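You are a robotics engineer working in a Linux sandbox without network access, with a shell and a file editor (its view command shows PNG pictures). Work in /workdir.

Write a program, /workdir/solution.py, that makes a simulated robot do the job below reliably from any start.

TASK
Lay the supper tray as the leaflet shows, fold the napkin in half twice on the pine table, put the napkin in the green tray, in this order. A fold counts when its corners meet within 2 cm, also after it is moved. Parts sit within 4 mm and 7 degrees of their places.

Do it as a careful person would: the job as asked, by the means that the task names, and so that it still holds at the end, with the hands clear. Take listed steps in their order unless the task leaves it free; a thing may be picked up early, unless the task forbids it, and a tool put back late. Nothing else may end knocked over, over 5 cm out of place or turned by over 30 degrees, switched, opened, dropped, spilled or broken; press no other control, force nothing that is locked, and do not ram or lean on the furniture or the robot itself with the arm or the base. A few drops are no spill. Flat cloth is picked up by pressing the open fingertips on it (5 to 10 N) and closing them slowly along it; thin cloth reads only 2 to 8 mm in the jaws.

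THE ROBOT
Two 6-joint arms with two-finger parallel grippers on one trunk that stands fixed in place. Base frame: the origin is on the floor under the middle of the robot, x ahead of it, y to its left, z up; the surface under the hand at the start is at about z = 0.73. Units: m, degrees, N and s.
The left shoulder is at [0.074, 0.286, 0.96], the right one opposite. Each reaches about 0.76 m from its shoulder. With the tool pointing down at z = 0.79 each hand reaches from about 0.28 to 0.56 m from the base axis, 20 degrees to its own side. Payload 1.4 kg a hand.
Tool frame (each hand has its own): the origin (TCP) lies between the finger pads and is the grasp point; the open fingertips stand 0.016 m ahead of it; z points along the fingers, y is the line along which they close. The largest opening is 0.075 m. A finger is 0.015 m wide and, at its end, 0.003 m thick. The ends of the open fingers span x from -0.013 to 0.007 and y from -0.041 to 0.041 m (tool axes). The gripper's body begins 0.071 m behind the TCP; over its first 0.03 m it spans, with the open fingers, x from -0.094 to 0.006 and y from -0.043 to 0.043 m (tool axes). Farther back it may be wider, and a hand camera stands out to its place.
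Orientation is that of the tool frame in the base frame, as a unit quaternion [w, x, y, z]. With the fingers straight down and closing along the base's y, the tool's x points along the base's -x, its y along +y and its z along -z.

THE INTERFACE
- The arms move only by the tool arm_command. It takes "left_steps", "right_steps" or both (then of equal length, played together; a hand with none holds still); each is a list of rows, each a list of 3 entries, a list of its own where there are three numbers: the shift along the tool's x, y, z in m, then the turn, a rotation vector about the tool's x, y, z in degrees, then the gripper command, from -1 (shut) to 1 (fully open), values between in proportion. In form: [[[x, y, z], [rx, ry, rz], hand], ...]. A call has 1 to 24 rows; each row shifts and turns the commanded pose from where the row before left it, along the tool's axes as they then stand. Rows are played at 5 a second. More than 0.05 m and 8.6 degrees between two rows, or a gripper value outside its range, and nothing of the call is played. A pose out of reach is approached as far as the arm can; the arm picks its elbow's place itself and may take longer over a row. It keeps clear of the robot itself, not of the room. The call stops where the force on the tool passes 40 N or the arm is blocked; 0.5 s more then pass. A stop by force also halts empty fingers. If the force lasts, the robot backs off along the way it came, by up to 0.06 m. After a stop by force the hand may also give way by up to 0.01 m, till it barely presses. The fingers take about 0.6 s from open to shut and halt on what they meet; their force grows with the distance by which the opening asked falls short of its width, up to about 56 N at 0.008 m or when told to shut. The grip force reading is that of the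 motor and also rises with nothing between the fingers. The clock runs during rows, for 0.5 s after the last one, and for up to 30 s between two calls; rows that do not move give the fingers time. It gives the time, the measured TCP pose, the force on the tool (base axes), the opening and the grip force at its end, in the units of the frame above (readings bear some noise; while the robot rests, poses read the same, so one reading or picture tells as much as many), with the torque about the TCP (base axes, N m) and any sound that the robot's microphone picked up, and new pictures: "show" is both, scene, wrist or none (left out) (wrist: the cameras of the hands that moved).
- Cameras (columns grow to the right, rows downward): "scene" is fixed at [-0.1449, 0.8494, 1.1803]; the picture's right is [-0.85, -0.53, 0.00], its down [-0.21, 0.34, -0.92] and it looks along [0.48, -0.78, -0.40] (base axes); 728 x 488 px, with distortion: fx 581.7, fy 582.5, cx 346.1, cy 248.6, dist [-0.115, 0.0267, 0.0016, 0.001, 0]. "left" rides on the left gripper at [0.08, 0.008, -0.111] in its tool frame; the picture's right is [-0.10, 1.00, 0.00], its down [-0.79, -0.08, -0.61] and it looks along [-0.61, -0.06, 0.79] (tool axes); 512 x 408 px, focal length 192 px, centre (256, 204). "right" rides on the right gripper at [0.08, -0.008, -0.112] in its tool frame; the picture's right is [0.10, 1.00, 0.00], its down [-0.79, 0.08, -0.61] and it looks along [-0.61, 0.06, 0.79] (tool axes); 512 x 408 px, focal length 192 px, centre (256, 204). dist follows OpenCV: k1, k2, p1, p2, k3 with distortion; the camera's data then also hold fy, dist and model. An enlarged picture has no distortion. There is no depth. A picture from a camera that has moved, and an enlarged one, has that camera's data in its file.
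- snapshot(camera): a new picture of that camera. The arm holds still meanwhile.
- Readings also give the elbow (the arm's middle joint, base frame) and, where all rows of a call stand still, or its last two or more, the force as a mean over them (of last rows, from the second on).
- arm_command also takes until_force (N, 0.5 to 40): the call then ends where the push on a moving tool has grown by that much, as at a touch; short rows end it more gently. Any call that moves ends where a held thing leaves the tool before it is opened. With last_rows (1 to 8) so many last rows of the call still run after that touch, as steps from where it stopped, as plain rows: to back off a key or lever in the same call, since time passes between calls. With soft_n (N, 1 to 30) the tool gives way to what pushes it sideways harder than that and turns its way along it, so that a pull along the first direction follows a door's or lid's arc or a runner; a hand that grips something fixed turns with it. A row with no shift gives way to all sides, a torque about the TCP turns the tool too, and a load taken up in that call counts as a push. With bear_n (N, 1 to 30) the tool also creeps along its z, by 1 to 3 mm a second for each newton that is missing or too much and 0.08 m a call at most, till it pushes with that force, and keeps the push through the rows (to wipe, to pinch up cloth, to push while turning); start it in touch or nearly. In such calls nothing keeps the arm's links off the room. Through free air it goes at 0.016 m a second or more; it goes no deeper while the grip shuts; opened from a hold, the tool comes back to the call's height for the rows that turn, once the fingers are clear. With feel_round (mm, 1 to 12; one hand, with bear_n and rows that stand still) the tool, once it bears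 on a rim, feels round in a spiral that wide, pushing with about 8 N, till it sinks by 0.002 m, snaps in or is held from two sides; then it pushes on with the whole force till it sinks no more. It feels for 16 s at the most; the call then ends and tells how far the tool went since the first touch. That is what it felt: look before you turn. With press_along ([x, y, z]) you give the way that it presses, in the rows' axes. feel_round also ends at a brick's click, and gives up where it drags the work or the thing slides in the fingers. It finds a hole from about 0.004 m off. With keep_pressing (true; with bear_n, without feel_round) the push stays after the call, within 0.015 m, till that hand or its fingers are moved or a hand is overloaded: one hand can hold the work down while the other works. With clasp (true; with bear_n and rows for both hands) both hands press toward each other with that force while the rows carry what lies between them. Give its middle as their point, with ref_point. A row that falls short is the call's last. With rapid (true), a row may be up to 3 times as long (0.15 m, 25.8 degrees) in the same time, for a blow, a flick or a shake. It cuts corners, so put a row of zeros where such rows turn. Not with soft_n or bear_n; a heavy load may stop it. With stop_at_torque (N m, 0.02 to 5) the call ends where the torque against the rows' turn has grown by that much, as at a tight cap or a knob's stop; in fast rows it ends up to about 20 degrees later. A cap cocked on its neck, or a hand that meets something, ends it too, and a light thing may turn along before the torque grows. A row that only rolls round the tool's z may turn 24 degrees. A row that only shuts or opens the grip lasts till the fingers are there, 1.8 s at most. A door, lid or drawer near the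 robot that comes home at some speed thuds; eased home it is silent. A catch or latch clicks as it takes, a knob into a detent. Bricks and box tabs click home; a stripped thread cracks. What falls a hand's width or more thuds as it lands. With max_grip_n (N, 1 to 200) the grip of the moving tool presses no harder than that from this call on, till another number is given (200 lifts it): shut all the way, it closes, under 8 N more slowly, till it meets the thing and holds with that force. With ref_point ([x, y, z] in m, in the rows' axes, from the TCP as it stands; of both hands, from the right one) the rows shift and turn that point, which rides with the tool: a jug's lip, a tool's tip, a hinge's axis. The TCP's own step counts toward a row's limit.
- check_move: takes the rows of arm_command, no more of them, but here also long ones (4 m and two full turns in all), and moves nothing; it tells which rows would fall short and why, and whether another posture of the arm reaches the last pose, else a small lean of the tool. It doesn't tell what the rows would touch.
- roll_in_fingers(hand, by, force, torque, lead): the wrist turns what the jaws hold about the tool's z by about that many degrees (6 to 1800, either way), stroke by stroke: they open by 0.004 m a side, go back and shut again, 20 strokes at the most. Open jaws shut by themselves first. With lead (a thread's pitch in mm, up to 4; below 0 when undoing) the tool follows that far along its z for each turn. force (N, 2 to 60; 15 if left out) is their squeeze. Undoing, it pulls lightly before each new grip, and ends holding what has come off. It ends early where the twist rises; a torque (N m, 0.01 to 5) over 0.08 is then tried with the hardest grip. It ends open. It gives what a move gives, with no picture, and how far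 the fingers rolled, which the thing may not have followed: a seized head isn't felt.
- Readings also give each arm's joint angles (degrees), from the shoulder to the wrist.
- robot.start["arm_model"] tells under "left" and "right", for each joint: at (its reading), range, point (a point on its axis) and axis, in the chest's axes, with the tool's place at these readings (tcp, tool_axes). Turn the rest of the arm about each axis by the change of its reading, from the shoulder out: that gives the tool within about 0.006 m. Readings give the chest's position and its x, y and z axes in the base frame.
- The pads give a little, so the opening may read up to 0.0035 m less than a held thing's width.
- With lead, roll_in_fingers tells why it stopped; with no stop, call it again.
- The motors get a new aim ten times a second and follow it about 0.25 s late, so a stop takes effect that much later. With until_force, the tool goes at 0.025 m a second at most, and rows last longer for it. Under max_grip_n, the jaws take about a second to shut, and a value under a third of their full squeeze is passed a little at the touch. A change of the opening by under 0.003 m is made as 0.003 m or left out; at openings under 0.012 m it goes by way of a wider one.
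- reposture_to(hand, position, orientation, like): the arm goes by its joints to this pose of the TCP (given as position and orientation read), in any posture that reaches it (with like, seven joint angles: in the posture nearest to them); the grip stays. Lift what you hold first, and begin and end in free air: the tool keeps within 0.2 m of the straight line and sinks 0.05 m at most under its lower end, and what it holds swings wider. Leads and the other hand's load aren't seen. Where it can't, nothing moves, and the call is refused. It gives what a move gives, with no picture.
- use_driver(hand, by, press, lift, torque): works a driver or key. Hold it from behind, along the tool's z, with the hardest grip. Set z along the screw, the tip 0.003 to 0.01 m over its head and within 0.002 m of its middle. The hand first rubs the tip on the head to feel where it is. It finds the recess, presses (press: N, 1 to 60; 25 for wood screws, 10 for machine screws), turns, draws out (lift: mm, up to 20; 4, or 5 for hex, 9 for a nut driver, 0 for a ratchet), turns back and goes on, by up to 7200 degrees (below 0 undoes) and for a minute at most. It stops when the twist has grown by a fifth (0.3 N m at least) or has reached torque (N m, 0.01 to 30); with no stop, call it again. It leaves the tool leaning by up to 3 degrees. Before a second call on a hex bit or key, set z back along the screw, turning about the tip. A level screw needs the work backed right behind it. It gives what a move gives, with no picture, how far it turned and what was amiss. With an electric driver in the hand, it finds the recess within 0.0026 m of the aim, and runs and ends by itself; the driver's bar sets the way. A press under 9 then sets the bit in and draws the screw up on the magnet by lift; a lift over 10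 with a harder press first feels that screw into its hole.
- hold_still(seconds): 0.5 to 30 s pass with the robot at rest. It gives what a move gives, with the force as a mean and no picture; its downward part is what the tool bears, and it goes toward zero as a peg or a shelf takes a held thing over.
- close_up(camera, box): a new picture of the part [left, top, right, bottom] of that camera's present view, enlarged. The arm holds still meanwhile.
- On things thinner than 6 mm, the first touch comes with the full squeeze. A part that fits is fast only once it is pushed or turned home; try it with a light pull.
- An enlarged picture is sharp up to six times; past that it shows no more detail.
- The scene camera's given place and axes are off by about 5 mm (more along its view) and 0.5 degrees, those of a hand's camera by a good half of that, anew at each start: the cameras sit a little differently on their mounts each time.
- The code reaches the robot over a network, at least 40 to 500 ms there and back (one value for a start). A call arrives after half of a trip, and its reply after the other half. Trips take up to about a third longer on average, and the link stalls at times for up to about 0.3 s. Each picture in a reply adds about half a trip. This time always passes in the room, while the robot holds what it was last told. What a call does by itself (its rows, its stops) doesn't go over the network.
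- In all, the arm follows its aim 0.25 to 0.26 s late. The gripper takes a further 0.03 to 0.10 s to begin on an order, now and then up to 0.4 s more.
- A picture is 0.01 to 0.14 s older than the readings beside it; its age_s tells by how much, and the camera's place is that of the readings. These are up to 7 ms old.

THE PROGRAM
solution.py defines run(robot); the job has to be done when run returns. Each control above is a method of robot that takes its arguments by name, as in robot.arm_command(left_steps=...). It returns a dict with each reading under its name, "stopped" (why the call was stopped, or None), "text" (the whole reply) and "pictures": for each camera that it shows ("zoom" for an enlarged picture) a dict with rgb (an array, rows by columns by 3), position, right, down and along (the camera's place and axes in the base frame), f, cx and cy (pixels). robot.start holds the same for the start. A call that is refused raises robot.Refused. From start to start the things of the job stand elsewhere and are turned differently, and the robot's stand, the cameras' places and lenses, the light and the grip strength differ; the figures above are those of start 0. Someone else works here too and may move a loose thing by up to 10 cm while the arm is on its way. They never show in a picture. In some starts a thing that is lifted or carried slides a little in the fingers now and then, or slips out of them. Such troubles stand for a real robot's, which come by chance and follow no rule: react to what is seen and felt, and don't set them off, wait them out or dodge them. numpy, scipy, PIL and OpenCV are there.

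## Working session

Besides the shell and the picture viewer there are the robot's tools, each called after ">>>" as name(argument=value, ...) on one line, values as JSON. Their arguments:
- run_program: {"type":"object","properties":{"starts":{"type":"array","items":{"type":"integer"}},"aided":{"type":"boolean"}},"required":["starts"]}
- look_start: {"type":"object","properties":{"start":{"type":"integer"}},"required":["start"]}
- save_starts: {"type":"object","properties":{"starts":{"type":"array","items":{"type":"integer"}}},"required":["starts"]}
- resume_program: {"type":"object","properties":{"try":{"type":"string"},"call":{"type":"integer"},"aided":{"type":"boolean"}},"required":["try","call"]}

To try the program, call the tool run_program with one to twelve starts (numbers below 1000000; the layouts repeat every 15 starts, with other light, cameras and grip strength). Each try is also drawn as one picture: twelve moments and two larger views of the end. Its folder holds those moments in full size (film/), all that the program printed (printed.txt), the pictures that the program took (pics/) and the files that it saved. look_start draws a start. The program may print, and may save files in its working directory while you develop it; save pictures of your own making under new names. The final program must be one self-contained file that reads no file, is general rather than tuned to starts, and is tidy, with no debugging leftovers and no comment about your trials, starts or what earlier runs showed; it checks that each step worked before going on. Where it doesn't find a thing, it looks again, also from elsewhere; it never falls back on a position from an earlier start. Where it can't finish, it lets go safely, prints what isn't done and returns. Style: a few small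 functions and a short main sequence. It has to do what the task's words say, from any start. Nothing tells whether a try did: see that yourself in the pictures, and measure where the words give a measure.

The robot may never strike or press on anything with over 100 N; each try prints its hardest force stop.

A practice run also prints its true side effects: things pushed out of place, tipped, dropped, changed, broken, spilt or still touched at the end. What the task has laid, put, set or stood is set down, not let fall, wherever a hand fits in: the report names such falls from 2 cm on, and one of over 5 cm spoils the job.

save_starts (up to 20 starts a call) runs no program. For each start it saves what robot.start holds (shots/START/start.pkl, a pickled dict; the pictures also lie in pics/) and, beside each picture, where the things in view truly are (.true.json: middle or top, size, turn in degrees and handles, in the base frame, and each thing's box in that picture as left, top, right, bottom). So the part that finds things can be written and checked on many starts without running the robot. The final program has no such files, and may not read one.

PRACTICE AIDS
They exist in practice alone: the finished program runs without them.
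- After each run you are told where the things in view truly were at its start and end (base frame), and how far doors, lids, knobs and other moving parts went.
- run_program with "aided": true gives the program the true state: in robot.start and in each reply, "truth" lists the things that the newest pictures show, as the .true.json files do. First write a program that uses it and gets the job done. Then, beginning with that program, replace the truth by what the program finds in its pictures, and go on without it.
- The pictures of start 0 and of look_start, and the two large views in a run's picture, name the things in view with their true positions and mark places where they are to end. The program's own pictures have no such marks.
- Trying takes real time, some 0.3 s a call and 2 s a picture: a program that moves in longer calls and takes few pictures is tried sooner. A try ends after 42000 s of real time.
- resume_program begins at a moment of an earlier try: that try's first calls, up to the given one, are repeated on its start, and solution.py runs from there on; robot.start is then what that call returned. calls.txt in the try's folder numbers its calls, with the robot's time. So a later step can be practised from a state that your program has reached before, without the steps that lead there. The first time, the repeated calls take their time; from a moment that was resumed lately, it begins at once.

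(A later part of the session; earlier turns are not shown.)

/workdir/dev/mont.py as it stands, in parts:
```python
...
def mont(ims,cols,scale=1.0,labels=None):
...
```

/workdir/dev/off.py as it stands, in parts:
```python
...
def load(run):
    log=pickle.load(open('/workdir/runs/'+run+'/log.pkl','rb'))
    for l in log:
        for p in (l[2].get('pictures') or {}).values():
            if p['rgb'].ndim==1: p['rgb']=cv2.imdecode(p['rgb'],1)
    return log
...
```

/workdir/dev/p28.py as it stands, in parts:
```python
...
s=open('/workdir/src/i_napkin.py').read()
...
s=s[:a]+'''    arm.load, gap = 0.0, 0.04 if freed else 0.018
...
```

View /workdir/dev/m1.jpg

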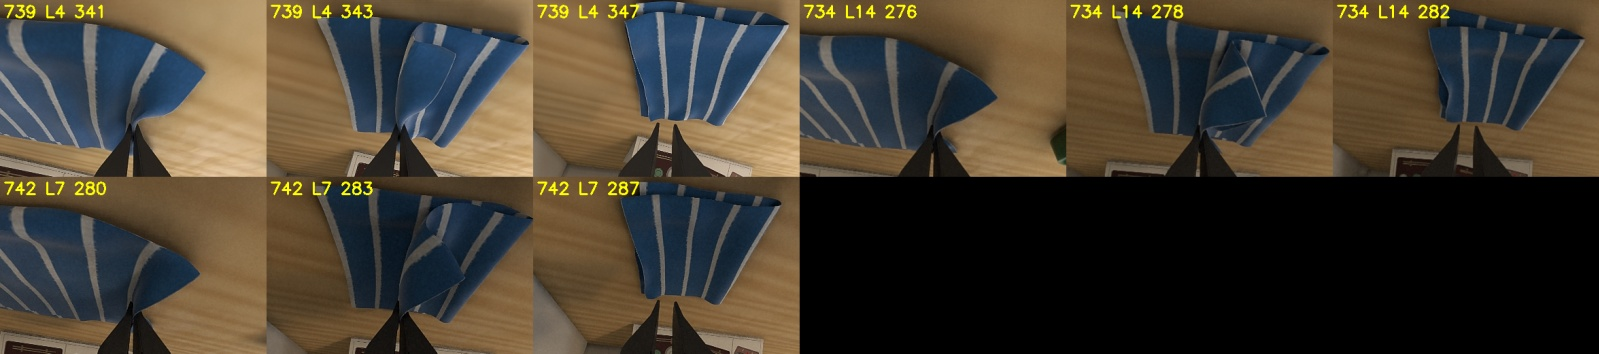

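```bash
cd /workdir/dev; python3 - <<'E'
import cv2,glob
from mont import mont
ims=[];lab=[]
for n in ['347_right','355_right','356_right','370_right','376_left','398_left']:
    im=cv2.imread('/workdir/runs/134_start739/pics/%s.png'%n); ims.append(im); lab.append('739 '+n)
for n in ['083_right','091_right','092_zoom','095_zoom','103_right','104_zoom','117_right','118_zoom','125_right','136_right']:
    im=cv2.imread('/workdir/runs/134_start731/pics/%s.png'%n); im=cv2.resize(im,(512,408)); ims.append(im); lab.append('731 '+n)
cv2.imwrite('m1.jpg',mont(ims,4,0.8,lab))
E
ls ../runs/134_start731/film; cat ../src/g_laying.py ../src/d_moving.py
```

```text
00_0s.png
01_30s.png
02_56s.png
03_73s.png
04_97s.png
05_127s.png
06_161s.png
07_202s.png
08_252s.png
09_298s.png
10_371s.png
11_449s.png
# ---------------------------------------------------------------- laying the tray

def holds(name):
    """Ways to hold a thing, as the tilt and the tool's pose in the thing's frame."""
    if name in STICKS:
        return [(tilt, tips_at(np.array([0, -0.017, -0.002]), pointing(90, tilt))) for tilt in (0, -10, 10)]
    vessel, tilts = VESSELS[name], (0, 10, 20, 30, 35, 40, 45, 50)
    if 2 * vessel.radius < WIDE:
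        # A tall one can also be taken at arm's length, with the very fingertips.
        grips = [(tilt, 0) for tilt in tilts] + [(55, 0.006), (60, 0.006), (60, 0.011)] * (vessel.height > 0.05)
        return [(tilt, pose((-0.002 - back, 0, 0.7 * vessel.height + 0.006 + 0.45 * back), pointing(0, tilt)))
                for tilt, back in grips]
    return [(tilt, tips_at(np.array([0.0002 * tilt - 0.005, side * (vessel.radius - 0.005), vessel.height - 0.015]),
                           pointing(0, tilt, -11 * side))) for side in (1, -1) for tilt in tilts]


def plan_grip(arm, name, opening):
    """The tool's poses, in the thing's frame, to take it where it is and to put it on its place."""
    estimate, plans = arm.estimate, []
    # A vessel may be turned about its upright; a chopstick rolls about its length to suit the jaws.
    angles = np.arange(-135, 136, 15) if name in VESSELS else np.arange(0, 41, 5)
    spins = [pose(rotation=turn(np.radians(angle) * np.eye(3)[2 if name in VESSELS else 1])) for angle in angles]
    # Righting a thing that leans makes the hand lean instead.
    upright = level(estimate.where(name))
    ends = upright, place_of(estimate, name) @ np.linalg.inv(estimate.where(name)) @ upright
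    hands = hand_points(opening), hand_points(OPENINGS[name][2])

    def cost(tool, hand):
        gap = clearance(estimate, apply(tool, hand), name)
        room = min(arm.room(tool), arm.room(shifted(tool, HOVER * UP))) if gap > 0.003 else -1
        return 0.01 / min(gap, 0.02) + 8 / min(room, 35) if room > 2 else np.inf

    @functools.cache
    def free(end, spin, hold):
        tool = ends[end] @ spins[spin] @ holds(name)[hold][1]
        return allowed(arm, [shifted(tool, (-0.003, 0, HOVER)), tool], opening)

    turning = np.abs(np.subtract.outer(angles, angles)) / 300 if name in VESSELS else np.add.outer(angles, angles) / 30
    for k, (tilt, hold) in enumerate(holds(name)):
        costs = np.add.outer(*([cost(end @ spin @ hold, hand) for spin in spins] for end, hand in zip(ends, hands)))
        plans += [(costs[i, j] + turning[i, j] + abs(tilt) / 50, i, j, k)
                  for i, j in np.argwhere(np.isfinite(costs)) if abs(angles[i] - angles[j]) < 170]
    for _, i, j, k in sorted(plans):
        if free(0, i, k) and free(1, j, k):
            TRACE("plan", name, round(_, 2), "tilt", holds(name)[k][0], "spins", angles[i], angles[j])  # DEV
            return spins[i] @ holds(name)[k][1], spins[j] @ holds(name)[k][1]
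    raise Failed(f"the {name} can't be reached")


def pick_up(arm, name, hold, opening):
    """Close in on a thing, looking once more just before the fingers reach it, and take it; the hold it got."""
    estimate = arm.estimate

    def above(height):
        return shifted(level(estimate.where(name)) @ hold, height * UP)

    travel(arm, above(HOVER), opening)
    look(arm)
    for heights in ([0.03], [0.012, 0.0]):
        if not measure(arm, name, level(estimate.where(name)), 0.55):    # part of a rim may not stand out
            raise Failed(f"the {name} is no longer there")
        for height in heights:
            steer({arm: above(height)})
    TRACE("picture", arm, name)  # DEV
    if np.linalg.norm(difference(arm.tool(), above(0))[:3]) > 0.006:
        raise Failed(f"the fingers did not get round the {name}")
    grip([arm], 0.0, 4, max_grip_n=30)
    if not holding(arm):
        raise Failed(f"the fingers missed the {name}")
    # The shutting jaws bring the thing to their middle.
    aside = np.linalg.inv(arm.tool())[1] @ above(0)[:, 3]
    return np.linalg.inv(estimate.where(name)) @ arm.tool() @ pose((0, aside, 0))


def set_down(arm, name, hold, nudge):
    """Carry a thing to its place, see how it lies in the fingers, and lower it till it all but touches."""
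    estimate = arm.estimate
    points = np.r_[hand_points(arm.opening), apply(np.linalg.inv(hold), BODIES[name])]
    # A vessel rises on its way, so that it clears the tray's rim even if it hangs low in the fingers.
    end = shifted(place_of(estimate, name) @ hold, 0.012 * (name in VESSELS) * UP)
    path = plan_way(arm, arm.tool(), end, points, (0.026, 0.045, 0.08), name)
    move({arm: path[:1]}, step=0.008)
    move({arm: path[1:]}, step=0.02)
    for heights in [[0.02, 0.015]] + 3 * [[0.011, 0.007, 0.003, 0]]:
        view = look(arm)
        if not holding(arm):
            raise Failed(f"the {name} slipped out of the fingers")
        if "tray" not in view.trays and find_tray(view, "tray", False):
            return set_down(arm, name, hold, nudge)
        if measure(arm, name, arm.tool() @ np.linalg.inv(hold)):
            hold = np.linalg.inv(estimate.where(name)) @ arm.tool()
        TRACE("error", arm, name)  # DEV
        for height in heights:
            target = place_of(estimate, name) @ pose((0, nudge, height)) @ hold
            steer({arm: target})
        # A vessel that stays high stands on its ring instead of in it.
        if not height and (name in STICKS or (arm.tool() - target)[2, 3] < 0.0027):
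            break
    TRACE("picture", arm, name)  # DEV
    grip([arm], max(OPENINGS[name][2], arm.opening + 0.0033), 2)
    steer({arm: shifted(arm.tool(), HOVER * UP)})


def let_go(arm):
    """Lower what the hand holds till it touches down, open the fingers and raise the hand."""
    if holding(arm):
        for _ in range(3):
            grip([arm], 0.0, 20, bear_n=3)
        grip([arm], min(WIDE, arm.opening + 0.012), 2)
    if arm.tool()[2, 3] < CLEAR:
        play({arm: [(shifted(arm.aim, height * UP), arm.asked) for height in np.linspace(0.01, 0.06, 6)]})


def offset_of(estimate, name):
    return np.linalg.inv(place_of(estimate, name)) @ estimate.where(name)


def in_place(estimate, name, within, across=1.0):
    """Whether a thing sits on its place; of a chopstick's offset across its length only that share counts."""
    off = offset_of(estimate, name)
    TRACE("off", name, np.round(off[:3, 3] * 1e3, 1), round(lean_of(off), 1))  # DEV
    if name in VESSELS:    # a vessel that stands level near its ring stands in it
        return np.linalg.norm(off[:3, 3]) < 0.005 and lean_of(off) < 3.5
    return np.hypot(across * off[0, 3], off[1, 3]) < within and abs(yaw_of(off[:3, 0])) < 4


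def lay(arm, name, seen=False, nudge=0.0):
    """Put a thing on its place, aiming to the left by the nudge, and try again till it is seen to sit there."""
    estimate = arm.estimate
    for tries in range(7):
        if not seen:
            search(arm, [name])
        if in_place(estimate, name, min(0.003 + 0.0003 * tries, 0.004)):
            return
        beside = name in STICKS and np.linalg.norm(offset_of(estimate, name)[:3, 3]) < 0.04
        opening = OPENINGS[name][2 if beside else 0]
        try:
            grip([arm], opening, 2)    # how near the hand may come to the robot's body depends on it
            take, put = plan_grip(arm, name, opening)
            set_down(arm, name, put @ np.linalg.inv(take) @ pick_up(arm, name, take, opening), nudge)
            look(arm)
            seen = measure(arm, name, place_of(estimate, name))
        except Failed as trouble:
            print(f"Trying the {name} again: {trouble}")
            let_go(arm)
            seen = False
    raise Failed(f"the {name} is not in its place")


def square_sticks(arm, seen):
    """Close the jaws loosely round both chopsticks, as laying the second one pushes the first aside."""
    middle = np.mean([place_of(arm.estimate, name) for name in STICKS], axis=0)
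    first, second = (offset_of(arm.estimate, name)[0, 3] * seen for name in STICKS)
    apart = min(abs(0.011 + second - first), 0.011)
    ahead = 0.0006 - np.clip((first + second) / 4, -0.0012, 0.0012)    # so that a pair that lies aside is pushed back
    grip([arm], 0.034, 2)
    for roll in range(0, 26, 5):
        target = middle @ tips_at(np.array([ahead, -0.005, -0.004 - 0.00015 * roll]), pointing(90, 0, roll))
        if allowed(arm, [shifted(target, (-0.003, 0, HOVER)), target], arm.asked):
            travel(arm, shifted(target, 0.03 * UP), arm.asked)
            look(arm)
            for height in (0.012, 0.005, 0, 0, 0):
                steer({arm: shifted(target, height * UP)})
                aside = abs(difference(arm.tool(), target)[:3] @ middle[:3, 0])
                if not height and aside < 0.001:
                    break
            TRACE("NOTE squeeze", round(apart * 1e3, 1), round(aside * 1e3, 1))  # DEV
            grip([arm], apart + 0.0076 + aside, 3)
            TRACE("tips", arm)  # DEV
            grip([arm], 0.03, 2)
            return steer({arm: shifted(target, HOVER * UP)})


def misplaced(arm, within):
    """Look over the tray: the things that are not in their places."""
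    estimate = arm.estimate
    travel(arm, estimate.where("tray") @ lookout(0.012, -0.007, 0.18, 25, 0), WIDE)
    look(arm)
    for name in [name for name in PLACES if not measure(arm, name, place_of(estimate, name))]:
        search(arm, [name])
    return [name for name in PLACES if not in_place(estimate, name, within)]


# ---------------------------------------------------------------- moving

PLAY = np.radians(0.45)    # how far a joint at rest may lag behind its command


def row(begin, end, opening):
    step = np.linalg.inv(begin) @ end
    return [step[:3, 3].tolist(), np.degrees(turn_of(step[:3, :3])).tolist(),
            float(np.clip(2 * opening / WIDE - 1, -1, 1))]


def allowed(arm, path, opening):
    """Whether the arm can pass through these poses, with a little to spare toward the robot's body."""
    if min(map(arm.room, path)) < 1:
        return False
    readings = [arm.aim] + [arm.reading_for(shifted(target, (-0.005, 0, 0))) for target in path]
    steps = [row(a, b, opening) for a, b in zip(readings, readings[1:])]
    return "fall short" not in arm.robot.check_move(**{arm.hand + "_steps": steps})["text"]


def play(rows, show="none", **options):
    """Send each arm's rows of (reading, opening); the reply to the last call."""
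    count = max(map(len, rows.values()))
    for first in range(0, count, 24):
        steps, before = {}, {arm: (arm.aim, arm.asked) for arm in rows}
        for arm, own in rows.items():
            for reading, arm.asked in own[first:first + 24]:
                reading = arm.drawn_in(reading)
                steps.setdefault(arm.hand + "_steps", []).append(row(arm.aim, reading, arm.asked))
                arm.aim = reading
        try:
            reply = arm.robot.arm_command(**steps, show=show if first + 24 >= count else "none", **options)
        except arm.robot.Refused as refusal:
            for arm in rows:
                arm.aim, arm.asked = before[arm]
            raise Failed(f"a move was refused: {refusal}") from None
        reply["stopped"] = reply["stopped"] or next((key for key in reply if "out of reach" in key), None)
        for arm in rows:
            arm.read(reply)
            jacobian = arm.chain.forward(arm.joints)[1]
            lag = np.clip(np.linalg.pinv(jacobian) @ difference(arm.reading, arm.aim), -PLAY, PLAY)
            if reply["stopped"]:
                arm.aim, arm.load = arm.reading, 0.0
            elif not arm.load:
                arm.aim = advanced(arm.reading, jacobian @ lag)
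        if reply["stopped"]:
            break
    return reply


def move(paths, step=0.03, opening=None, **options):
    """Lead each arm through its poses, the arms in step with each other; the opening is for the last leg."""
    rows, stations = {arm: [(arm.aim, None)] for arm in paths}, list(zip(*paths.values()))
    for targets in stations:
        for arm, target in zip(paths, targets):
            arm.check_reach(target)
        legs = {arm: (rows[arm][-1][0], difference(rows[arm][-1][0], arm.reading_for(target)))
                for arm, target in zip(paths, targets)}
        count = 1 + int(max(max(np.linalg.norm(way[:3]) / step, np.linalg.norm(way[3:]) / 0.14)
                            for _, way in legs.values()))
        for arm, (begin, way) in legs.items():
            jaws = opening if opening is not None and targets is stations[-1] else arm.asked
            rows[arm] += [(advanced(begin, way * (i + 1) / count), jaws) for i in range(count)]
    settling = 3 if "show" in options else 0    # a picture is older than its readings
    reply = play({arm: own[1:] + settling * own[-1:] for arm, own in rows.items()}, **options)
    if reply["stopped"] and "until_force" not in options:
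        raise Failed(f"a move was stopped: {reply['stopped']}")
    return reply


def grip(arms, opening, count=1, **options):
    return play({arm: [(arm.aim, value) for value in np.linspace(arm.asked, opening, count + 1)[1:]]
                 for arm in arms}, **options)


def holding(arm):
    return arm.asked < 0.001 < arm.opening


def steer(targets):
    """A short move, reckoned from where the hands have got to, which makes up for the joints' friction."""
    errors = {arm: difference(arm.tool(), target) for arm, target in targets.items()}
    count = 1 + int(max(np.linalg.norm(error * [1, 1, 1, 0.1, 0.1, 0.1]) for error in errors.values()) / 0.007)
    reply = play({arm: [(advanced(arm.aim, error * (i + 1) / count), arm.asked) for i in range(count)]
                  for arm, error in errors.items()})
    TRACE("steer", *[np.round(difference(t, a.tool())[:3] * 1e3, 1) for a, t in targets.items()])  # DEV
    if reply["stopped"]:
        raise Failed(f"a move was stopped: {reply['stopped']}")


def glance(arm, around=None):
    """A new picture from this hand: all of its view, or enlarged to just hold the points."""
    if around is None:
        return View(arm, arm.robot.snapshot(camera=arm.hand)["pictures"][arm.hand])
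    lens = arm.robot.start["pictures"][arm.hand]
    size = np.array(lens["rgb"].shape[1::-1])
    local = apply(np.linalg.inv(arm.tool() @ arm.camera_in_tool()), around)
    pixels = lens["f"] * local[:, :2] / np.maximum(local[:, 2:], 1e-3) + [lens["cx"], lens["cy"]]
    low = np.clip(pixels.min(axis=0), 0, size - 64)
    box = np.r_[low, np.clip(pixels.max(axis=0), low + 64, size)]
    return View(arm, arm.robot.close_up(camera=arm.hand, box=[int(v) for v in box])["pictures"]["zoom"])
```

View /workdir/dev/m1.jpg

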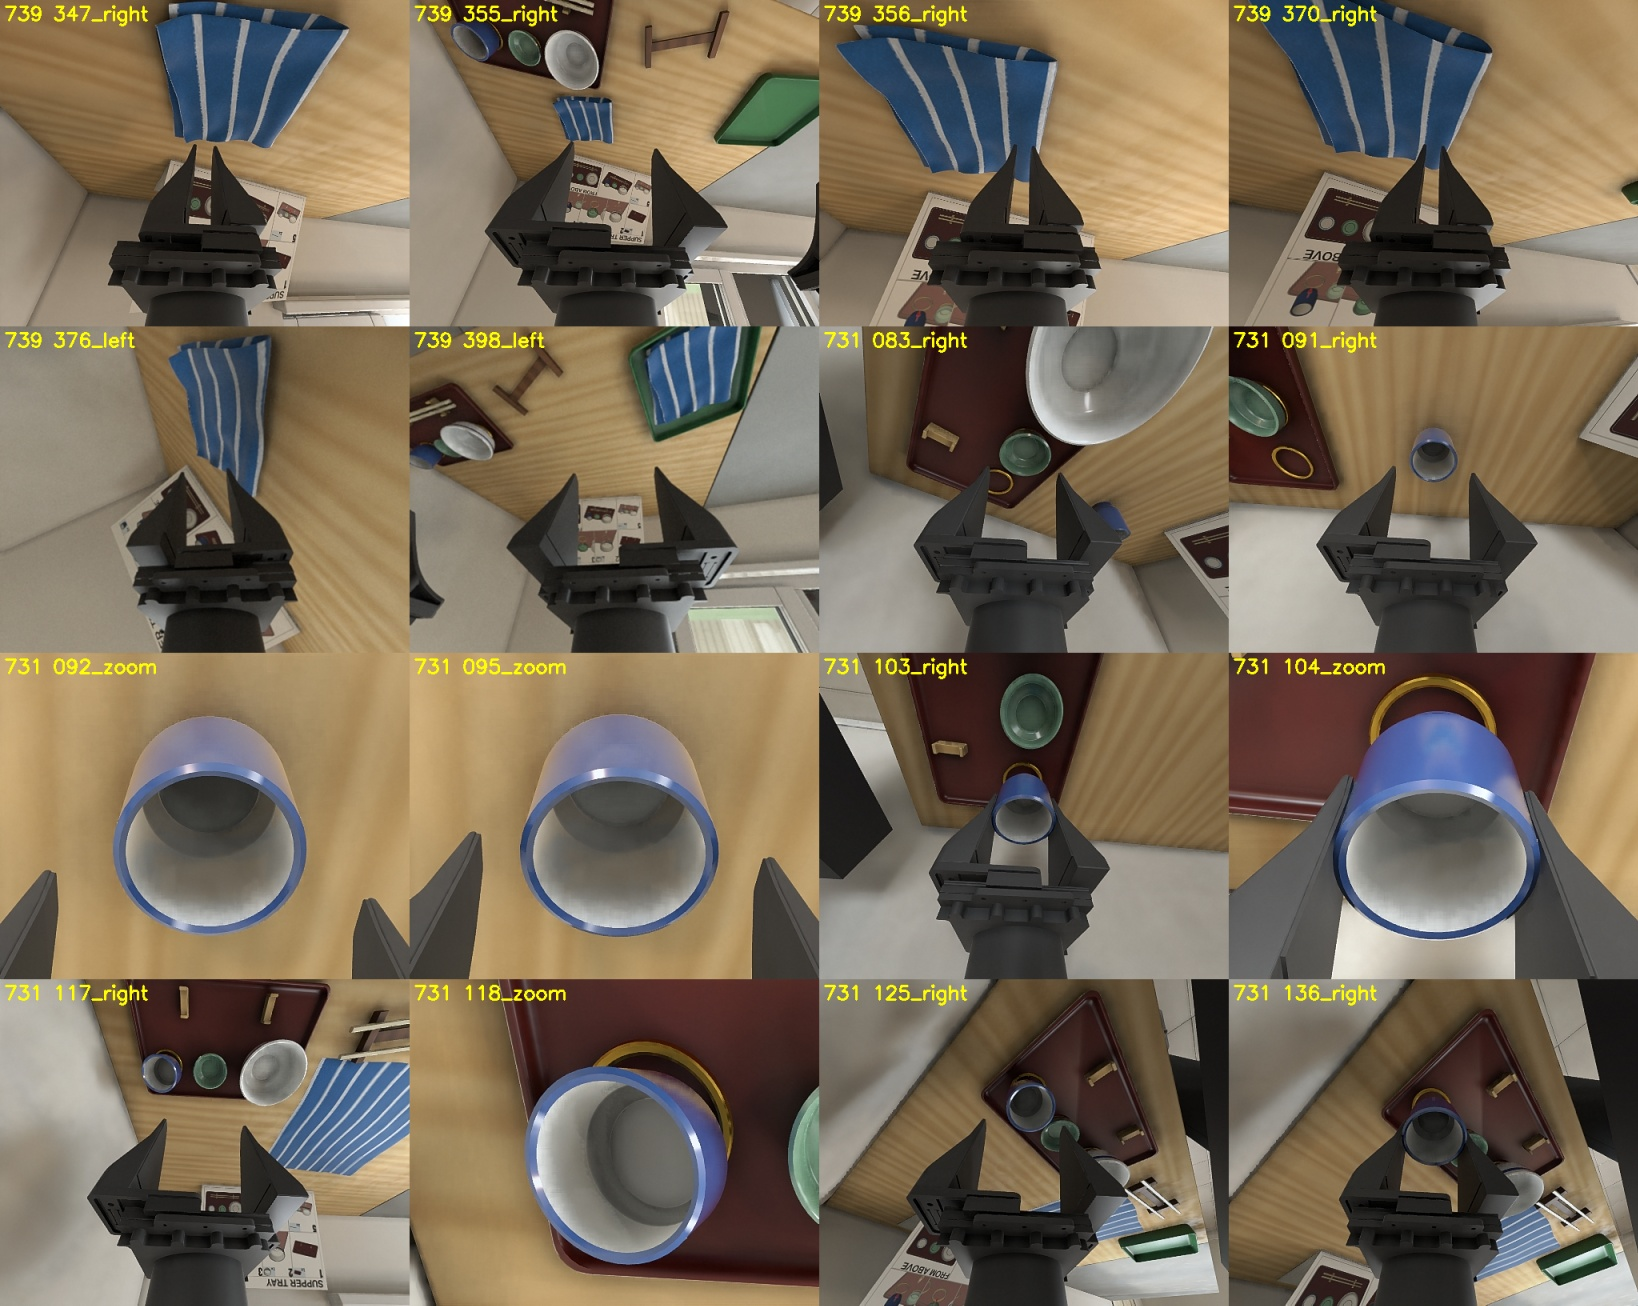

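View /workdir/runs/134_start731/film.png

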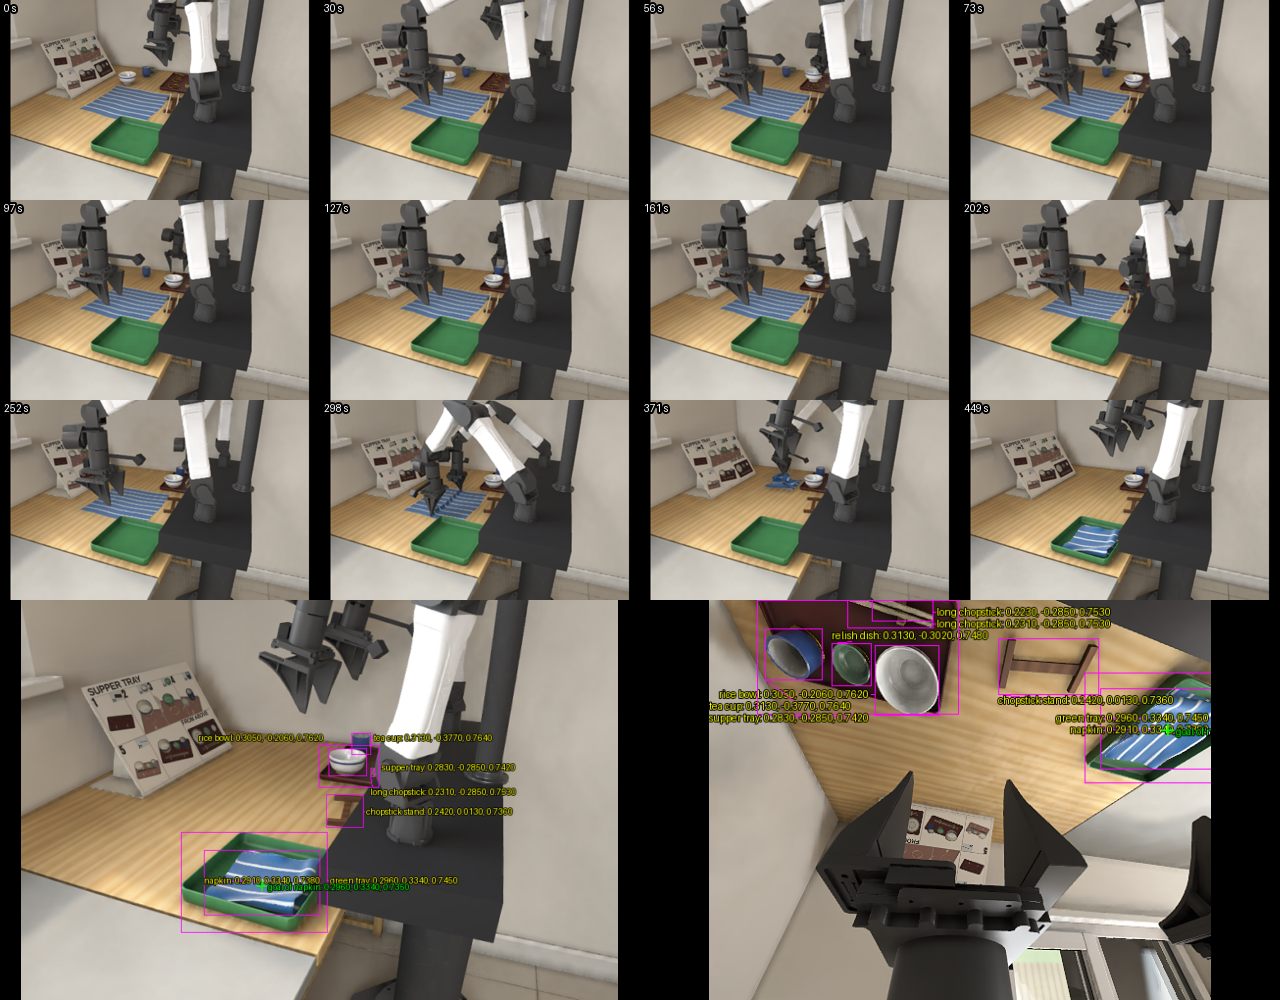

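```bash
cd /workdir; grep -l "blocked" runs/*/printed.txt | tail -20; grep -h "blocked" runs/1[0-3]*/printed.txt | cut -c1-200 | sort | uniq -c; cat runs/134_start731/pics/103_right.json | head -50 | tr -d '\n ' ; echo; cat src/a_base.py | sed -n 60,190p; sed -n 55,148p src/b_models.py
```

```text
runs/124_start686/printed.txt
runs/134_start731/printed.txt
      1 Trying the tea cup again: a move was stopped: stopped in row 3 (right hand): the arm was blocked (forearm on something outside); the commanded pose is now the measured one
      1 Trying the tea cup again: a move was stopped: stopped in row 3 (right hand): the arm was blocked; the commanded pose is now the measured one
{"position":[0.318,-0.2957,0.929],"right":[0.9982,0.0474,-0.0362],"down":[0.0596,-0.8101,0.5833],"along":[-0.0017,-0.5845,-0.8115],"f":191.9,"cx":256.0,"cy":204.0,"age_s":0.046}

def lean_of(frame):
    return np.degrees(np.arccos(np.clip(frame[2, 2], -1, 1)))


def apply(frame, points):
    return np.asarray(points) @ frame[:3, :3].T + frame[:3, 3]


def shifted(frame, by):
    return pose(frame[:3, 3] + by, frame[:3, :3])


def difference(a, b):
    """The shift and the turn, in base axes, that lead from pose a to pose b."""
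    return np.r_[b[:3, 3] - a[:3, 3], turn_of(b[:3, :3] @ a[:3, :3].T)]


def advanced(frame, by):
    return pose(frame[:3, 3] + by[:3], turn(by[3:]) @ frame[:3, :3])


def pointing(yaw, tilt=0.0, roll=0.0):
    """Tool axes with the fingers leaning from straight down: by tilt toward yaw, by roll to the left of it."""
    return Rotation.from_euler("ZXY", [yaw, roll, 180 - tilt], degrees=True).as_matrix()


def tips_at(point, rotation):
    return pose(point - TIP * rotation[:, 2], rotation)


def finger_at(point, rotation, side, opening):
    """The tool's pose when the tip of the finger on that side is at the point."""
    return tips_at(point - rotation[:, 1] * np.sign(rotation[:, 1] @ side) * opening / 2, rotation)


def leaned(rotation, toward, degrees):
    return turn(np.cross(toward, UP) * np.radians(degrees)) @ rotation


def circle(radius, count=48):
    angles = np.linspace(0, 2 * np.pi, count, endpoint=False)
    return radius * np.c_[np.cos(angles), np.sin(angles), np.zeros(count)]


class Chain:
    """Kinematics of one arm; joint angles are in radians."""

    def __init__(self, model, chest):
        self.used = [j for j, axis in enumerate(model["axis"]) if any(axis)]
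        self.axes = unit(np.array(model["axis"])[self.used])
        self.points = np.array(model["point"])[self.used] + chest
        self.home = np.radians(model["at"])[self.used]
        self.limits = np.radians(model["range"])[self.used]
        self.tool = pose(model["tcp"] + chest, turn(turn_of(np.transpose(model["tool_axes"]))))

    def forward(self, joints):
        """The tool's pose and its Jacobian."""
        frame, axes, points = np.eye(4), [], []
        for axis, point, angle in zip(self.axes, self.points, joints - self.home):
            axes.append(frame[:3, :3] @ axis)
            points.append(apply(frame, point))
            rotation = turn(axis * angle)
            frame = frame @ pose(point - rotation @ point, rotation)
        frame = frame @ self.tool
        return frame, np.c_[np.cross(axes, frame[:3, 3] - points), axes].T

    def inverse(self, target, joints):
        """Joint angles that come nearest to the target, and the distance left over."""
        for _ in range(25):
            frame, jacobian = self.forward(joints)
            error = difference(frame, target)
            if np.abs(error).max() < 2e-5:
                break
            step = jacobian.T @ np.linalg.solve(jacobian @ jacobian.T + 1e-5 * np.eye(6), error)
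            joints = joints + step * min(1.0, 0.5 / np.abs(step).max())
            joints[2] = max(joints[2], STRETCHED - 0.15)
        return joints, np.linalg.norm(error)


class Estimate:
    """A Kalman filter over named groups of unknowns."""

    def __init__(self):
        self.mean, self.cov, self.slots = np.zeros(0), np.zeros((0, 0)), {}

    def reset(self, name, mean, sigma):
        if name not in self.slots:
            self.slots[name] = len(self.mean) + np.arange(len(sigma))
            self.mean = np.pad(self.mean, (0, len(sigma)))
            self.cov = np.pad(self.cov, (0, len(sigma)))
        self.fade(name, 0.0, sigma)
        self.mean[self.slots[name]] = mean

    def fade(self, name, kept, sigma):
        """Keep only a share of a group, and add new uncertainty to it."""
        slot = self.slots[name]
        self.mean[slot] *= kept
        self.cov[slot] *= kept
        self.cov[:, slot] *= kept
        self.cov[slot, slot] += np.square(sigma)

    def get(self, name, mean=None):
        return (self.mean if mean is None else mean)[self.slots[name]]

    def put(self, name, frame, sigma):
        self.reset(name, np.r_[frame[:3, 3], turn_of(frame[:3, :3])], sigma)

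    def where(self, name, mean=None):
        values = self.get(name, mean)
        return pose(values[:3], turn(values[3:]))

    def solve(self, residuals, names, mean, outlier):
        """A robust Gauss-Newton step from mean; the result is not yet taken over."""
        errors = residuals(mean)
        jacobian = np.zeros((len(errors), len(mean)))
        for i in np.concatenate([self.slots[name] for name in names]):
            nudged = mean.copy()
            nudged[i] += 1e-6
            jacobian[:, i] = (residuals(nudged) - errors) / 1e-6
        prior, step = np.linalg.inv(self.cov), np.zeros(len(mean))
        for scale in outlier * np.array([4, 2, 1, 1, 1]):
            weighted = jacobian.T / (1 + ((errors + jacobian @ step) / scale) ** 2) ** 2
            cov = np.linalg.inv(prior + weighted @ jacobian)
            step = cov @ (prior @ (self.mean - mean) - weighted @ errors)
        return mean + step, (cov + cov.T) / 2

    def update(self, residuals, names, outlier):
        self.mean, self.cov = self.solve(residuals, names, self.mean, outlier)


    for a, b in zip(corners, np.roll(corners, -1, axis=0)):
        along, count = unit(b - a), max(6, int(np.linalg.norm(b - a) / 0.008))
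        rows = np.array([np.linspace(a + trim * along, b - trim * along, count) + z * UP for z in heights])
        edges.append(Edge(rows, np.tile(np.cross(along, UP), (count, 1)), colour, top_only))
    return edges


def rectangle(x, y):
    return np.array([(x, y), (-x, y), (-x, -y), (x, -y)])


TRAY_HALF, TRAY_FLOOR, REST_TOP = (0.085, 0.1375), 0.005, 0.0195
# The ears and the bed of a chopstick rest: their middle along x, half their length, and their height.
REST = [(-0.07, 0.002, 0.025), (-0.056, 0.012, REST_TOP), (-0.042, 0.002, 0.025)]
GREEN_HALF, GREEN_RIM = 0.105, 0.030
STICK_HALF, STICK_THICK, STAND_TOP = 0.1053, 0.007, 0.0135
NAPKIN, CLOTH = 0.322, 0.0013

# What stands in the hands' way: half its ground plan, its height, and how much it leans back.
Box = namedtuple("Box", "half height slope")
BOXES = {
    "tray": Box(TRAY_HALF, 0.012, 0),
    "green tray": Box((GREEN_HALF, GREEN_HALF), GREEN_RIM, 0),
    "stand": Box((0.032, 0.095), 0.02, 0),
    "leaflet": Box((0.09, 0.21), 0.27, 0.7),
}

# The rim's radius and height, the same for points down the wall, and the radius of the foot.
Vessel = namedtuple("Vessel", "radius height wall foot colour")
VESSELS = {
    "rice bowl": Vessel(0.0497, 0.0545, [(0.0497, 0.0545), (0.043, 0.023)], 0.0243, "white"),
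    "relish dish": Vessel(0.0287, 0.0265, [(0.0265, 0.0265), (0.0287, 0.0255), (0.0273, 0.013)], 0.0182, "green"),
    "tea cup": Vessel(0.0267, 0.0575, [(0.0267, 0.0575), (0.0255, 0.02), (0.0248, 0.014)], 0.0201, "navy"),
}
FOOT, RING = 0.006, 0.0043    # the height of the feet, and how far outside them the tray's gold rings run
STICKS = ("first chopstick", "second chopstick")

# The leaflet's steps, as places in the tray's frame: x away from the diner, y to the diner's left.
PLACES = {
    "rice bowl": (0.0225, 0.078, TRAY_FLOOR),
    "relish dish": (0.030, -0.018, TRAY_FLOOR),
    "tea cup": (0.030, -0.094, TRAY_FLOOR),
    "first chopstick": (-0.061, 0, REST_TOP + STICK_THICK / 2),
    "second chopstick": (-0.05, 0, REST_TOP + STICK_THICK / 2),
}
# The jaws' opening before a thing is taken, while it is held, and to let it go.
OPENINGS = {"rice bowl": (0.03, 0.005, 0.02), "relish dish": (WIDE, 0.057, 0.068),
            "tea cup": (WIDE, 0.053, 0.066), **dict.fromkeys(STICKS, (0.018, 0.006, 0.0095))}

STICK_PLAN = rectangle(0.003, STICK_HALF) * [(0.8, 1), (0.8, 1), (1.17, 1), (1.17, 1)]
# A chopstick's outline, and that of its top alone for when its sides are in the shade. The third edge is the thick end.
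STICK_OUTLINES = [straight_edges(STICK_PLAN, heights, "white", 0.001) for heights in ((0.003, -0.003), (0.003,))]
BODIES = {**{name: lathed([*v.wall, (v.foot, 0)]) for name, v in VESSELS.items()},
          **dict.fromkeys(STICKS, np.concatenate([side.rows[0] for side in STICK_OUTLINES[0]]))}
EDGES = {
    # The vessels are known by their rims alone, as their glossy walls mirror what they stand on.
    "rice bowl": [round_edge([VESSELS["rice bowl"][:2]], "white")],
    "relish dish": [round_edge([VESSELS["relish dish"][:2]], "celadon")],
    "tea cup": [round_edge([(0.0267, 0.0575), (0.0255, 0.013)], "navy", True),
                round_edge([(0.0235, 0.0575)], "navy", sense=-1)],
    "tray": straight_edges(rectangle(*TRAY_HALF), (0.013, 0.004), "red", 0.016)
    + [round_edge([(v.foot + RING + sense * 0.002, z) for z in (0.010, TRAY_FLOOR)], "gold", True,
                  PLACES[name][:2], sense) for name, v in VESSELS.items() for sense in (1, -1)]
    + [side for (x, half, top), y in itertools.product(REST, (-0.06, 0.06))
       for side in straight_edges(rectangle(half, 0.0046) + (x, y), (top, TRAY_FLOOR), "gold", 0.0015, True)[::2]],
    "green tray": straight_edges(rectangle(GREEN_HALF, GREEN_HALF), (GREEN_RIM, 0), "green", 0.02, True),
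}


def side_edges(name):
    """Of a vessel that shows from the side, as it does in the hand, all of the outline is used."""
    vessel = VESSELS[name]
    body, foot = (lathed([*part, (vessel.foot, FOOT)]) for part in (vessel.wall, [(vessel.foot, 0)]))
    return [Silhouette(body, foot, vessel.colour), Silhouette(foot, body, vessel.colour), *EDGES[name][1:]]


# Convex pieces of the gripper in the tool's frame; a finger's y counts from its inner face.
FINGER = [
    [(0.006, 0, TIP), (0.006, 0.003, TIP), (-0.009, 0, TIP), (-0.009, 0.003, TIP),
     (0.006, 0, -0.056), (0.006, 0.022, -0.056), (-0.05, 0, -0.056), (-0.05, 0.022, -0.056)],
    [(-0.009, 0, TIP), (-0.094, 0, -0.05), (-0.094, 0.008, -0.056), (0, 0, -0.056), (0, 0.02, -0.056)],
]
PALM = list(itertools.product((-0.09, 0.006), (-0.05, 0.05), (-0.056, -0.1)))
WRIST = [list(itertools.product((0.0, 0.1), (-0.025, 0.025), (-0.1, -0.135))),
         list(itertools.product((-0.09, 0.0), (-0.045, 0.045), (-0.1, -0.2)))]
FINGER_END = np.array([(0.005, 0.0077, -0.012), (0.006, 0.0027, 0.015), (0.006, 0.0002, TIP),
                       (-0.008, 0.0002, TIP), (-0.02, 0.0002, 0.004)])


def gripper_pieces(opening):
    return [(np.array(piece) + [0, opening / 2, 0]) * [1, side, 1]
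            for piece in FINGER for side in (1, -1)] + [np.array(PALM)]
```

View /workdir/runs/134_start731/film/05_127s.png

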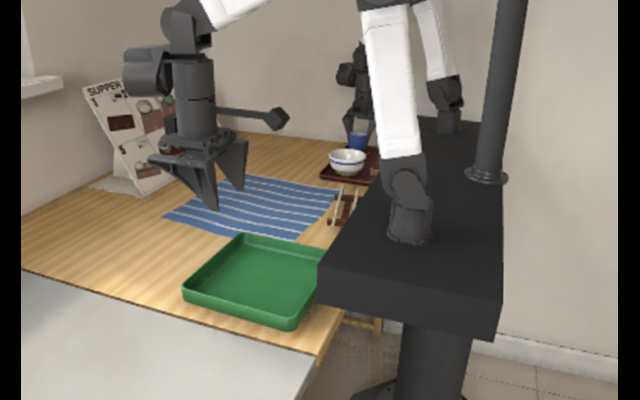

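```bash
cd /workdir; grep -n "wall\|WRIST" src/*.py | grep -v "vessel.wall\|v.wall" | cut -c1-170; sed -n 1,194p src/f_finding.py | grep -n "def clearance" -A32; grep -n "def clearance" -A32 src/*.py | head -60; grep -n "def hand_points" -B1 -A12 src/*.py; python3 - <<'E'
import json,glob,numpy as np
for run in ('134_start731','124_start686'):
    for f in sorted(glob.glob('/workdir/runs/%s/pics/*_right.json'%run))[10:24]:
        j=json.load(open(f)); r=np.array(j['right']); a=np.array(j['along']); d=np.array(j['down'])
        A=np.array([[0.10,1,0],[-0.79,0.08,-0.61],[-0.61,0.06,0.79]]); R=np.c_[r,d,a]@np.linalg.inv(A.T)
        p=np.array(j['position'])-R@[0.08,-0.008,-0.112]
        print(run,f[-14:-11],np.round(p,3),'x',np.round(R[:,0],2),'z',np.round(R[:,2],2))
E
```

```text
src/b_models.py:82:# The rim's radius and height, the same for points down the wall, and the radius of the foot.
src/b_models.py:83:Vessel = namedtuple("Vessel", "radius height wall foot colour")
src/b_models.py:110:    # The vessels are known by their rims alone, as their glossy walls mirror what they stand on.
src/b_models.py:138:WRIST = [list(itertools.product((0.0, 0.1), (-0.025, 0.025), (-0.1, -0.135))),
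src/e_survey.py:38:def find_wall(view):
src/e_survey.py:44:    wall = ys[bare & (ys < y - TRAY_HALF[1] - 0.02)].max()
src/e_survey.py:45:    TRACE("wall", wall - y)  # DEV
src/e_survey.py:46:    return wall - y
src/e_survey.py:86:    reply, known, walls, views = arms[0].robot.start, set(), [], {arm: [] for arm in arms}
src/e_survey.py:97:                walls.append(find_wall(view))
src/e_survey.py:104:    arm.estimate.reset("wall", arm.estimate.get("tray")[1] + np.median(walls), [0.01])
src/f_finding.py:10:    return np.concatenate([np.linspace(a, b, 5) for piece in gripper_pieces(opening) + WRIST
src/f_finding.py:25:    """How far the points stay from the wall, the leaflet and the vessels."""
src/f_finding.py:26:    gaps = [points[:, 1].min() - estimate.get("wall")[0], box_gaps(estimate, points, ["leaflet"]).min()]
src/i_napkin.py:72:    """If the napkin would have to lean on the green tray's wall, push that tray 2 cm aside from within."""
src/i_napkin.py:125:    """Free a corner that is caught in the green tray's wall: pinch it short, and lever the fingers against the rim."""
src/i_napkin.py:128:    def beside_wall(gap, opening, lean=-3):    # this lean puts the load on the finger that gathers
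src/i_napkin.py:131:    hover({arm: beside_wall(0.015, wide)}, wide)
src/i_napkin.py:132:    press({arm: beside_wall(0.015, wide)}, 7)
src/i_napkin.py:133:    stroke({arm: [(beside_wall(0.002 + 0.15 * width, width), width, 7 if width > 0.01 else 2)
src/i_napkin.py:141:        levering = bearing(arm, beside_wall(gap, 0, lean + 3), 10, -torque * foot[:3, 0])
src/i_napkin.py:150:    press({arm: beside_wall(gap, 0)}, 7)
src/i_napkin.py:153:    stroke({arm: [(beside_wall(gap, width), width, 7) for width in np.linspace(0, wide, 8)[1:]]})
src/i_napkin.py:154:    ease_off({arm: beside_wall(gap, wide)}, 0.01, 0.025, HOVER)
src/i_napkin.py:171:        # A corner that merely lies beside the wall lets the rest of the napkin come to its place.
24:def clearance(estimate, points, but=None):
25-    """How far the points stay from the wall, the leaflet and the vessels."""
26-    gaps = [points[:, 1].min() - estimate.get("wall")[0], box_gaps(estimate, points, ["leaflet"]).min()]
27-    for name in VESSELS.keys() & estimate.slots.keys() - {but}:
28-        x, y, z = (points - estimate.get(name)[:3]).T
29-        gaps.append(np.maximum(np.hypot(x, y) - VESSELS[name].radius, z - VESSELS[name].height).min())
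30-    return min(gaps)
31-
32-
33-def plan_way(arm, begin, end, points, heights, load=None):
34-    """The lowest, and then the straightest, way on which these points of the tool pass the other things."""
35-    def gap(frame):
36-        return clearance(arm.estimate, apply(frame, points), load)
37-
38-    way = (end - begin)[:3, 3]
39-    halfway = arm.tool((arm.joints_for(begin)[0] + arm.joints_for(end)[0]) / 2)[:3, :3]
40-    asides = sorted(np.arange(-6, 7) * 0.02, key=abs)
41-    usable = functools.cache(lambda up: allowed(arm, [shifted(frame, up * UP) for frame in (begin, end)], arm.opening))
42-    for height, aside, share in itertools.product(heights, asides, (0.5, 0.25, 0.75)):
43-        if aside and not usable(height):
44-            continue
45-        bend = pose(begin[:3, 3] + share * way + aside * unit(np.cross(UP, way)), halfway)
46-        if load:
47-            bend[:3, :3] = advanced(begin, share * difference(begin, end))[:3, :3]
48-        path = [shifted(frame, height * UP) for frame in (begin, bend, end)]
49-        needed = min(0.012, gap(path[0]) - 0.002, gap(path[2]) - 0.002)
50-        if all(gap(advanced(a, part * difference(a, b))) > needed for a, b in zip(path, path[1:])
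51-               for part in np.linspace(0, 1, 9)) and allowed(arm, path, arm.opening):
52-            TRACE("way", height, share, round(aside, 2), round(needed, 3))  # DEV
53-            return path
54-    raise Failed("there is no free way for the hand")
55-
56-
src/f_finding.py:24:def clearance(estimate, points, but=None):
src/f_finding.py-25-    """How far the points stay from the wall, the leaflet and the vessels."""
src/f_finding.py-26-    gaps = [points[:, 1].min() - estimate.get("wall")[0], box_gaps(estimate, points, ["leaflet"]).min()]
src/f_finding.py-27-    for name in VESSELS.keys() & estimate.slots.keys() - {but}:
src/f_finding.py-28-        x, y, z = (points - estimate.get(name)[:3]).T
src/f_finding.py-29-        gaps.append(np.maximum(np.hypot(x, y) - VESSELS[name].radius, z - VESSELS[name].height).min())
src/f_finding.py-30-    return min(gaps)
src/f_finding.py-31-
src/f_finding.py-32-
src/f_finding.py-33-def plan_way(arm, begin, end, points, heights, load=None):
src/f_finding.py-34-    """The lowest, and then the straightest, way on which these points of the tool pass the other things."""
src/f_finding.py-35-    def gap(frame):
src/f_finding.py-36-        return clearance(arm.estimate, apply(frame, points), load)
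src/f_finding.py-37-
src/f_finding.py-38-    way = (end - begin)[:3, 3]
src/f_finding.py-39-    halfway = arm.tool((arm.joints_for(begin)[0] + arm.joints_for(end)[0]) / 2)[:3, :3]
src/f_finding.py-40-    asides = sorted(np.arange(-6, 7) * 0.02, key=abs)
src/f_finding.py-41-    usable = functools.cache(lambda up: allowed(arm, [shifted(frame, up * UP) for frame in (begin, end)], arm.opening))
src/f_finding.py-42-    for height, aside, share in itertools.product(heights, asides, (0.5, 0.25, 0.75)):
src/f_finding.py-43-        if aside and not usable(height):
src/f_finding.py-44-            continue
src/f_finding.py-45-        bend = pose(begin[:3, 3] + share * way + aside * unit(np.cross(UP, way)), halfway)
src/f_finding.py-46-        if load:
src/f_finding.py-47-            bend[:3, :3] = advanced(begin, share * difference(begin, end))[:3, :3]
src/f_finding.py-48-        path = [shifted(frame, height * UP) for frame in (begin, bend, end)]
src/f_finding.py-49-        needed = min(0.012, gap(path[0]) - 0.002, gap(path[2]) - 0.002)
src/f_finding.py-50-        if all(gap(advanced(a, part * difference(a, b))) > needed for a, b in zip(path, path[1:])
src/f_finding.py-51-               for part in np.linspace(0, 1, 9)) and allowed(arm, path, arm.opening):
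src/f_finding.py-52-            TRACE("way", height, share, round(aside, 2), round(needed, 3))  # DEV
src/f_finding.py-53-            return path
src/f_finding.py-54-    raise Failed("there is no free way for the hand")
src/f_finding.py-55-
src/f_finding.py-56-
src/f_finding.py-7-@functools.cache
src/f_finding.py:8:def hand_points(opening):
src/f_finding.py-9-    """Points all over the hand, in the tool's frame."""
src/f_finding.py-10-    return np.concatenate([np.linspace(a, b, 5) for piece in gripper_pieces(opening) + WRIST
src/f_finding.py-11-                           for a, b in itertools.combinations(np.array(piece), 2)])
src/f_finding.py-12-
src/f_finding.py-13-
src/f_finding.py-14-def box_gaps(estimate, points, names):
src/f_finding.py-15-    """How far each point stays from the nearest of these boxes."""
src/f_finding.py-16-    gaps = np.ones(len(points))
src/f_finding.py-17-    for name in estimate.slots.keys() & names:
src/f_finding.py-18-        local, box = apply(np.linalg.inv(estimate.where(name)), points), BOXES[name]
src/f_finding.py-19-        beside = (np.abs(local[:, :2] - np.outer(local[:, 2], (box.slope, 0))) - box.half).max(axis=1)
src/f_finding.py-20-        gaps = np.minimum(gaps, np.maximum(beside, local[:, 2] - box.height))
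134_start731 050 [ 0.257 -0.205  0.833] x [-0.32 -0.94  0.01] z [ 0.17 -0.07 -0.98]
134_start731 058 [ 0.512 -0.415  0.809] x [-0.98  0.06 -0.15] z [ 0.16  0.01 -0.99]
134_start731 069 [ 0.316 -0.303  0.795] x [-0.44  0.88 -0.15] z [ 0.05 -0.14 -0.99]
134_start731 074 [ 0.314 -0.3    0.771] x [-0.44  0.88 -0.15] z [ 0.06 -0.13 -0.99]
134_start731 083 [ 0.313 -0.3    0.804] x [-0.44  0.88 -0.15] z [ 0.05 -0.14 -0.99]
134_start731 091 [ 0.518 -0.332  0.827] x [0.06 1.   0.  ] z [-0.03  0.   -1.  ]
134_start731 103 [ 0.318 -0.372  0.814] x [0.05 1.   0.03] z [-0.04  0.03 -1.  ]
134_start731 117 [ 0.313 -0.307  0.928] x [-0.99  0.11 -0.05] z [ 0.05  0.01 -1.  ]
134_start731 125 [ 0.317 -0.379  0.834] x [-0.75 -0.65  0.01] z [-0.03  0.02 -1.  ]
134_start731 136 [ 0.315 -0.379  0.815] x [-0.74 -0.64  0.18] z [-0.22 -0.03 -0.98]
134_start731 140 [ 0.31  -0.375  0.794] x [-0.74 -0.64  0.19] z [-0.18 -0.09 -0.98]
134_start731 149 [ 0.308 -0.374  0.825] x [-0.74 -0.64  0.19] z [-0.18 -0.08 -0.98]
134_start731 153 [ 0.265 -0.127  1.027] x [-0.97 -0.08 -0.22] z [ 0.22  0.02 -0.98]
134_start731 155 [ 0.501 -0.091  0.792] x [-0.9  -0.36 -0.22] z [ 0.19  0.1  -0.98]
124_start686 049 [ 0.259 -0.205  0.833] x [-0.32 -0.94  0.02] z [ 0.16 -0.08 -0.99]
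124_start686 057 [ 0.513 -0.412  0.806] x [-0.94  0.06 -0.32] z [ 0.32  0.02 -0.95]
124_start686 068 [ 0.313 -0.301  0.792] x [-0.19  0.92 -0.32] z [ 0.06 -0.32 -0.95]
124_start686 073 [ 0.314 -0.304  0.767] x [-0.18  0.93 -0.32] z [ 0.06 -0.32 -0.95]
124_start686 082 [ 0.31  -0.303  0.799] x [-0.19  0.93 -0.3 ] z [ 0.05 -0.3  -0.95]
124_start686 090 [ 0.517 -0.33   0.828] x [0.05 1.   0.01] z [-0.03  0.01 -1.  ]
124_start686 096 [ 0.48  -0.305  0.926] x [-0.97  0.09 -0.23] z [ 0.23 -0.   -0.98]
124_start686 104 [ 0.522 -0.246  0.828] x [0.06 1.   0.  ] z [-0.02  0.   -1.  ]
124_start686 115 [ 0.316 -0.373  0.821] x [0.07 0.99 0.02] z [-0.02  0.02 -1.  ]
124_start686 129 [ 0.313 -0.308  0.93 ] x [-0.99  0.12 -0.05] z [ 0.05  0.01 -1.  ]
124_start686 137 [ 0.317 -0.379  0.833] x [-0.75 -0.66  0.02] z [-0.03  0.01 -1.  ]
124_start686 148 [ 0.316 -0.379  0.818] x [-0.74 -0.64  0.17] z [-0.22 -0.01 -0.98]
124_start686 152 [ 0.311 -0.374  0.794] x [-0.74 -0.64  0.21] z [-0.21 -0.08 -0.98]
124_start686 158 [ 0.312 -0.374  0.785] x [-0.74 -0.64  0.2 ] z [-0.21 -0.06 -0.98]
```

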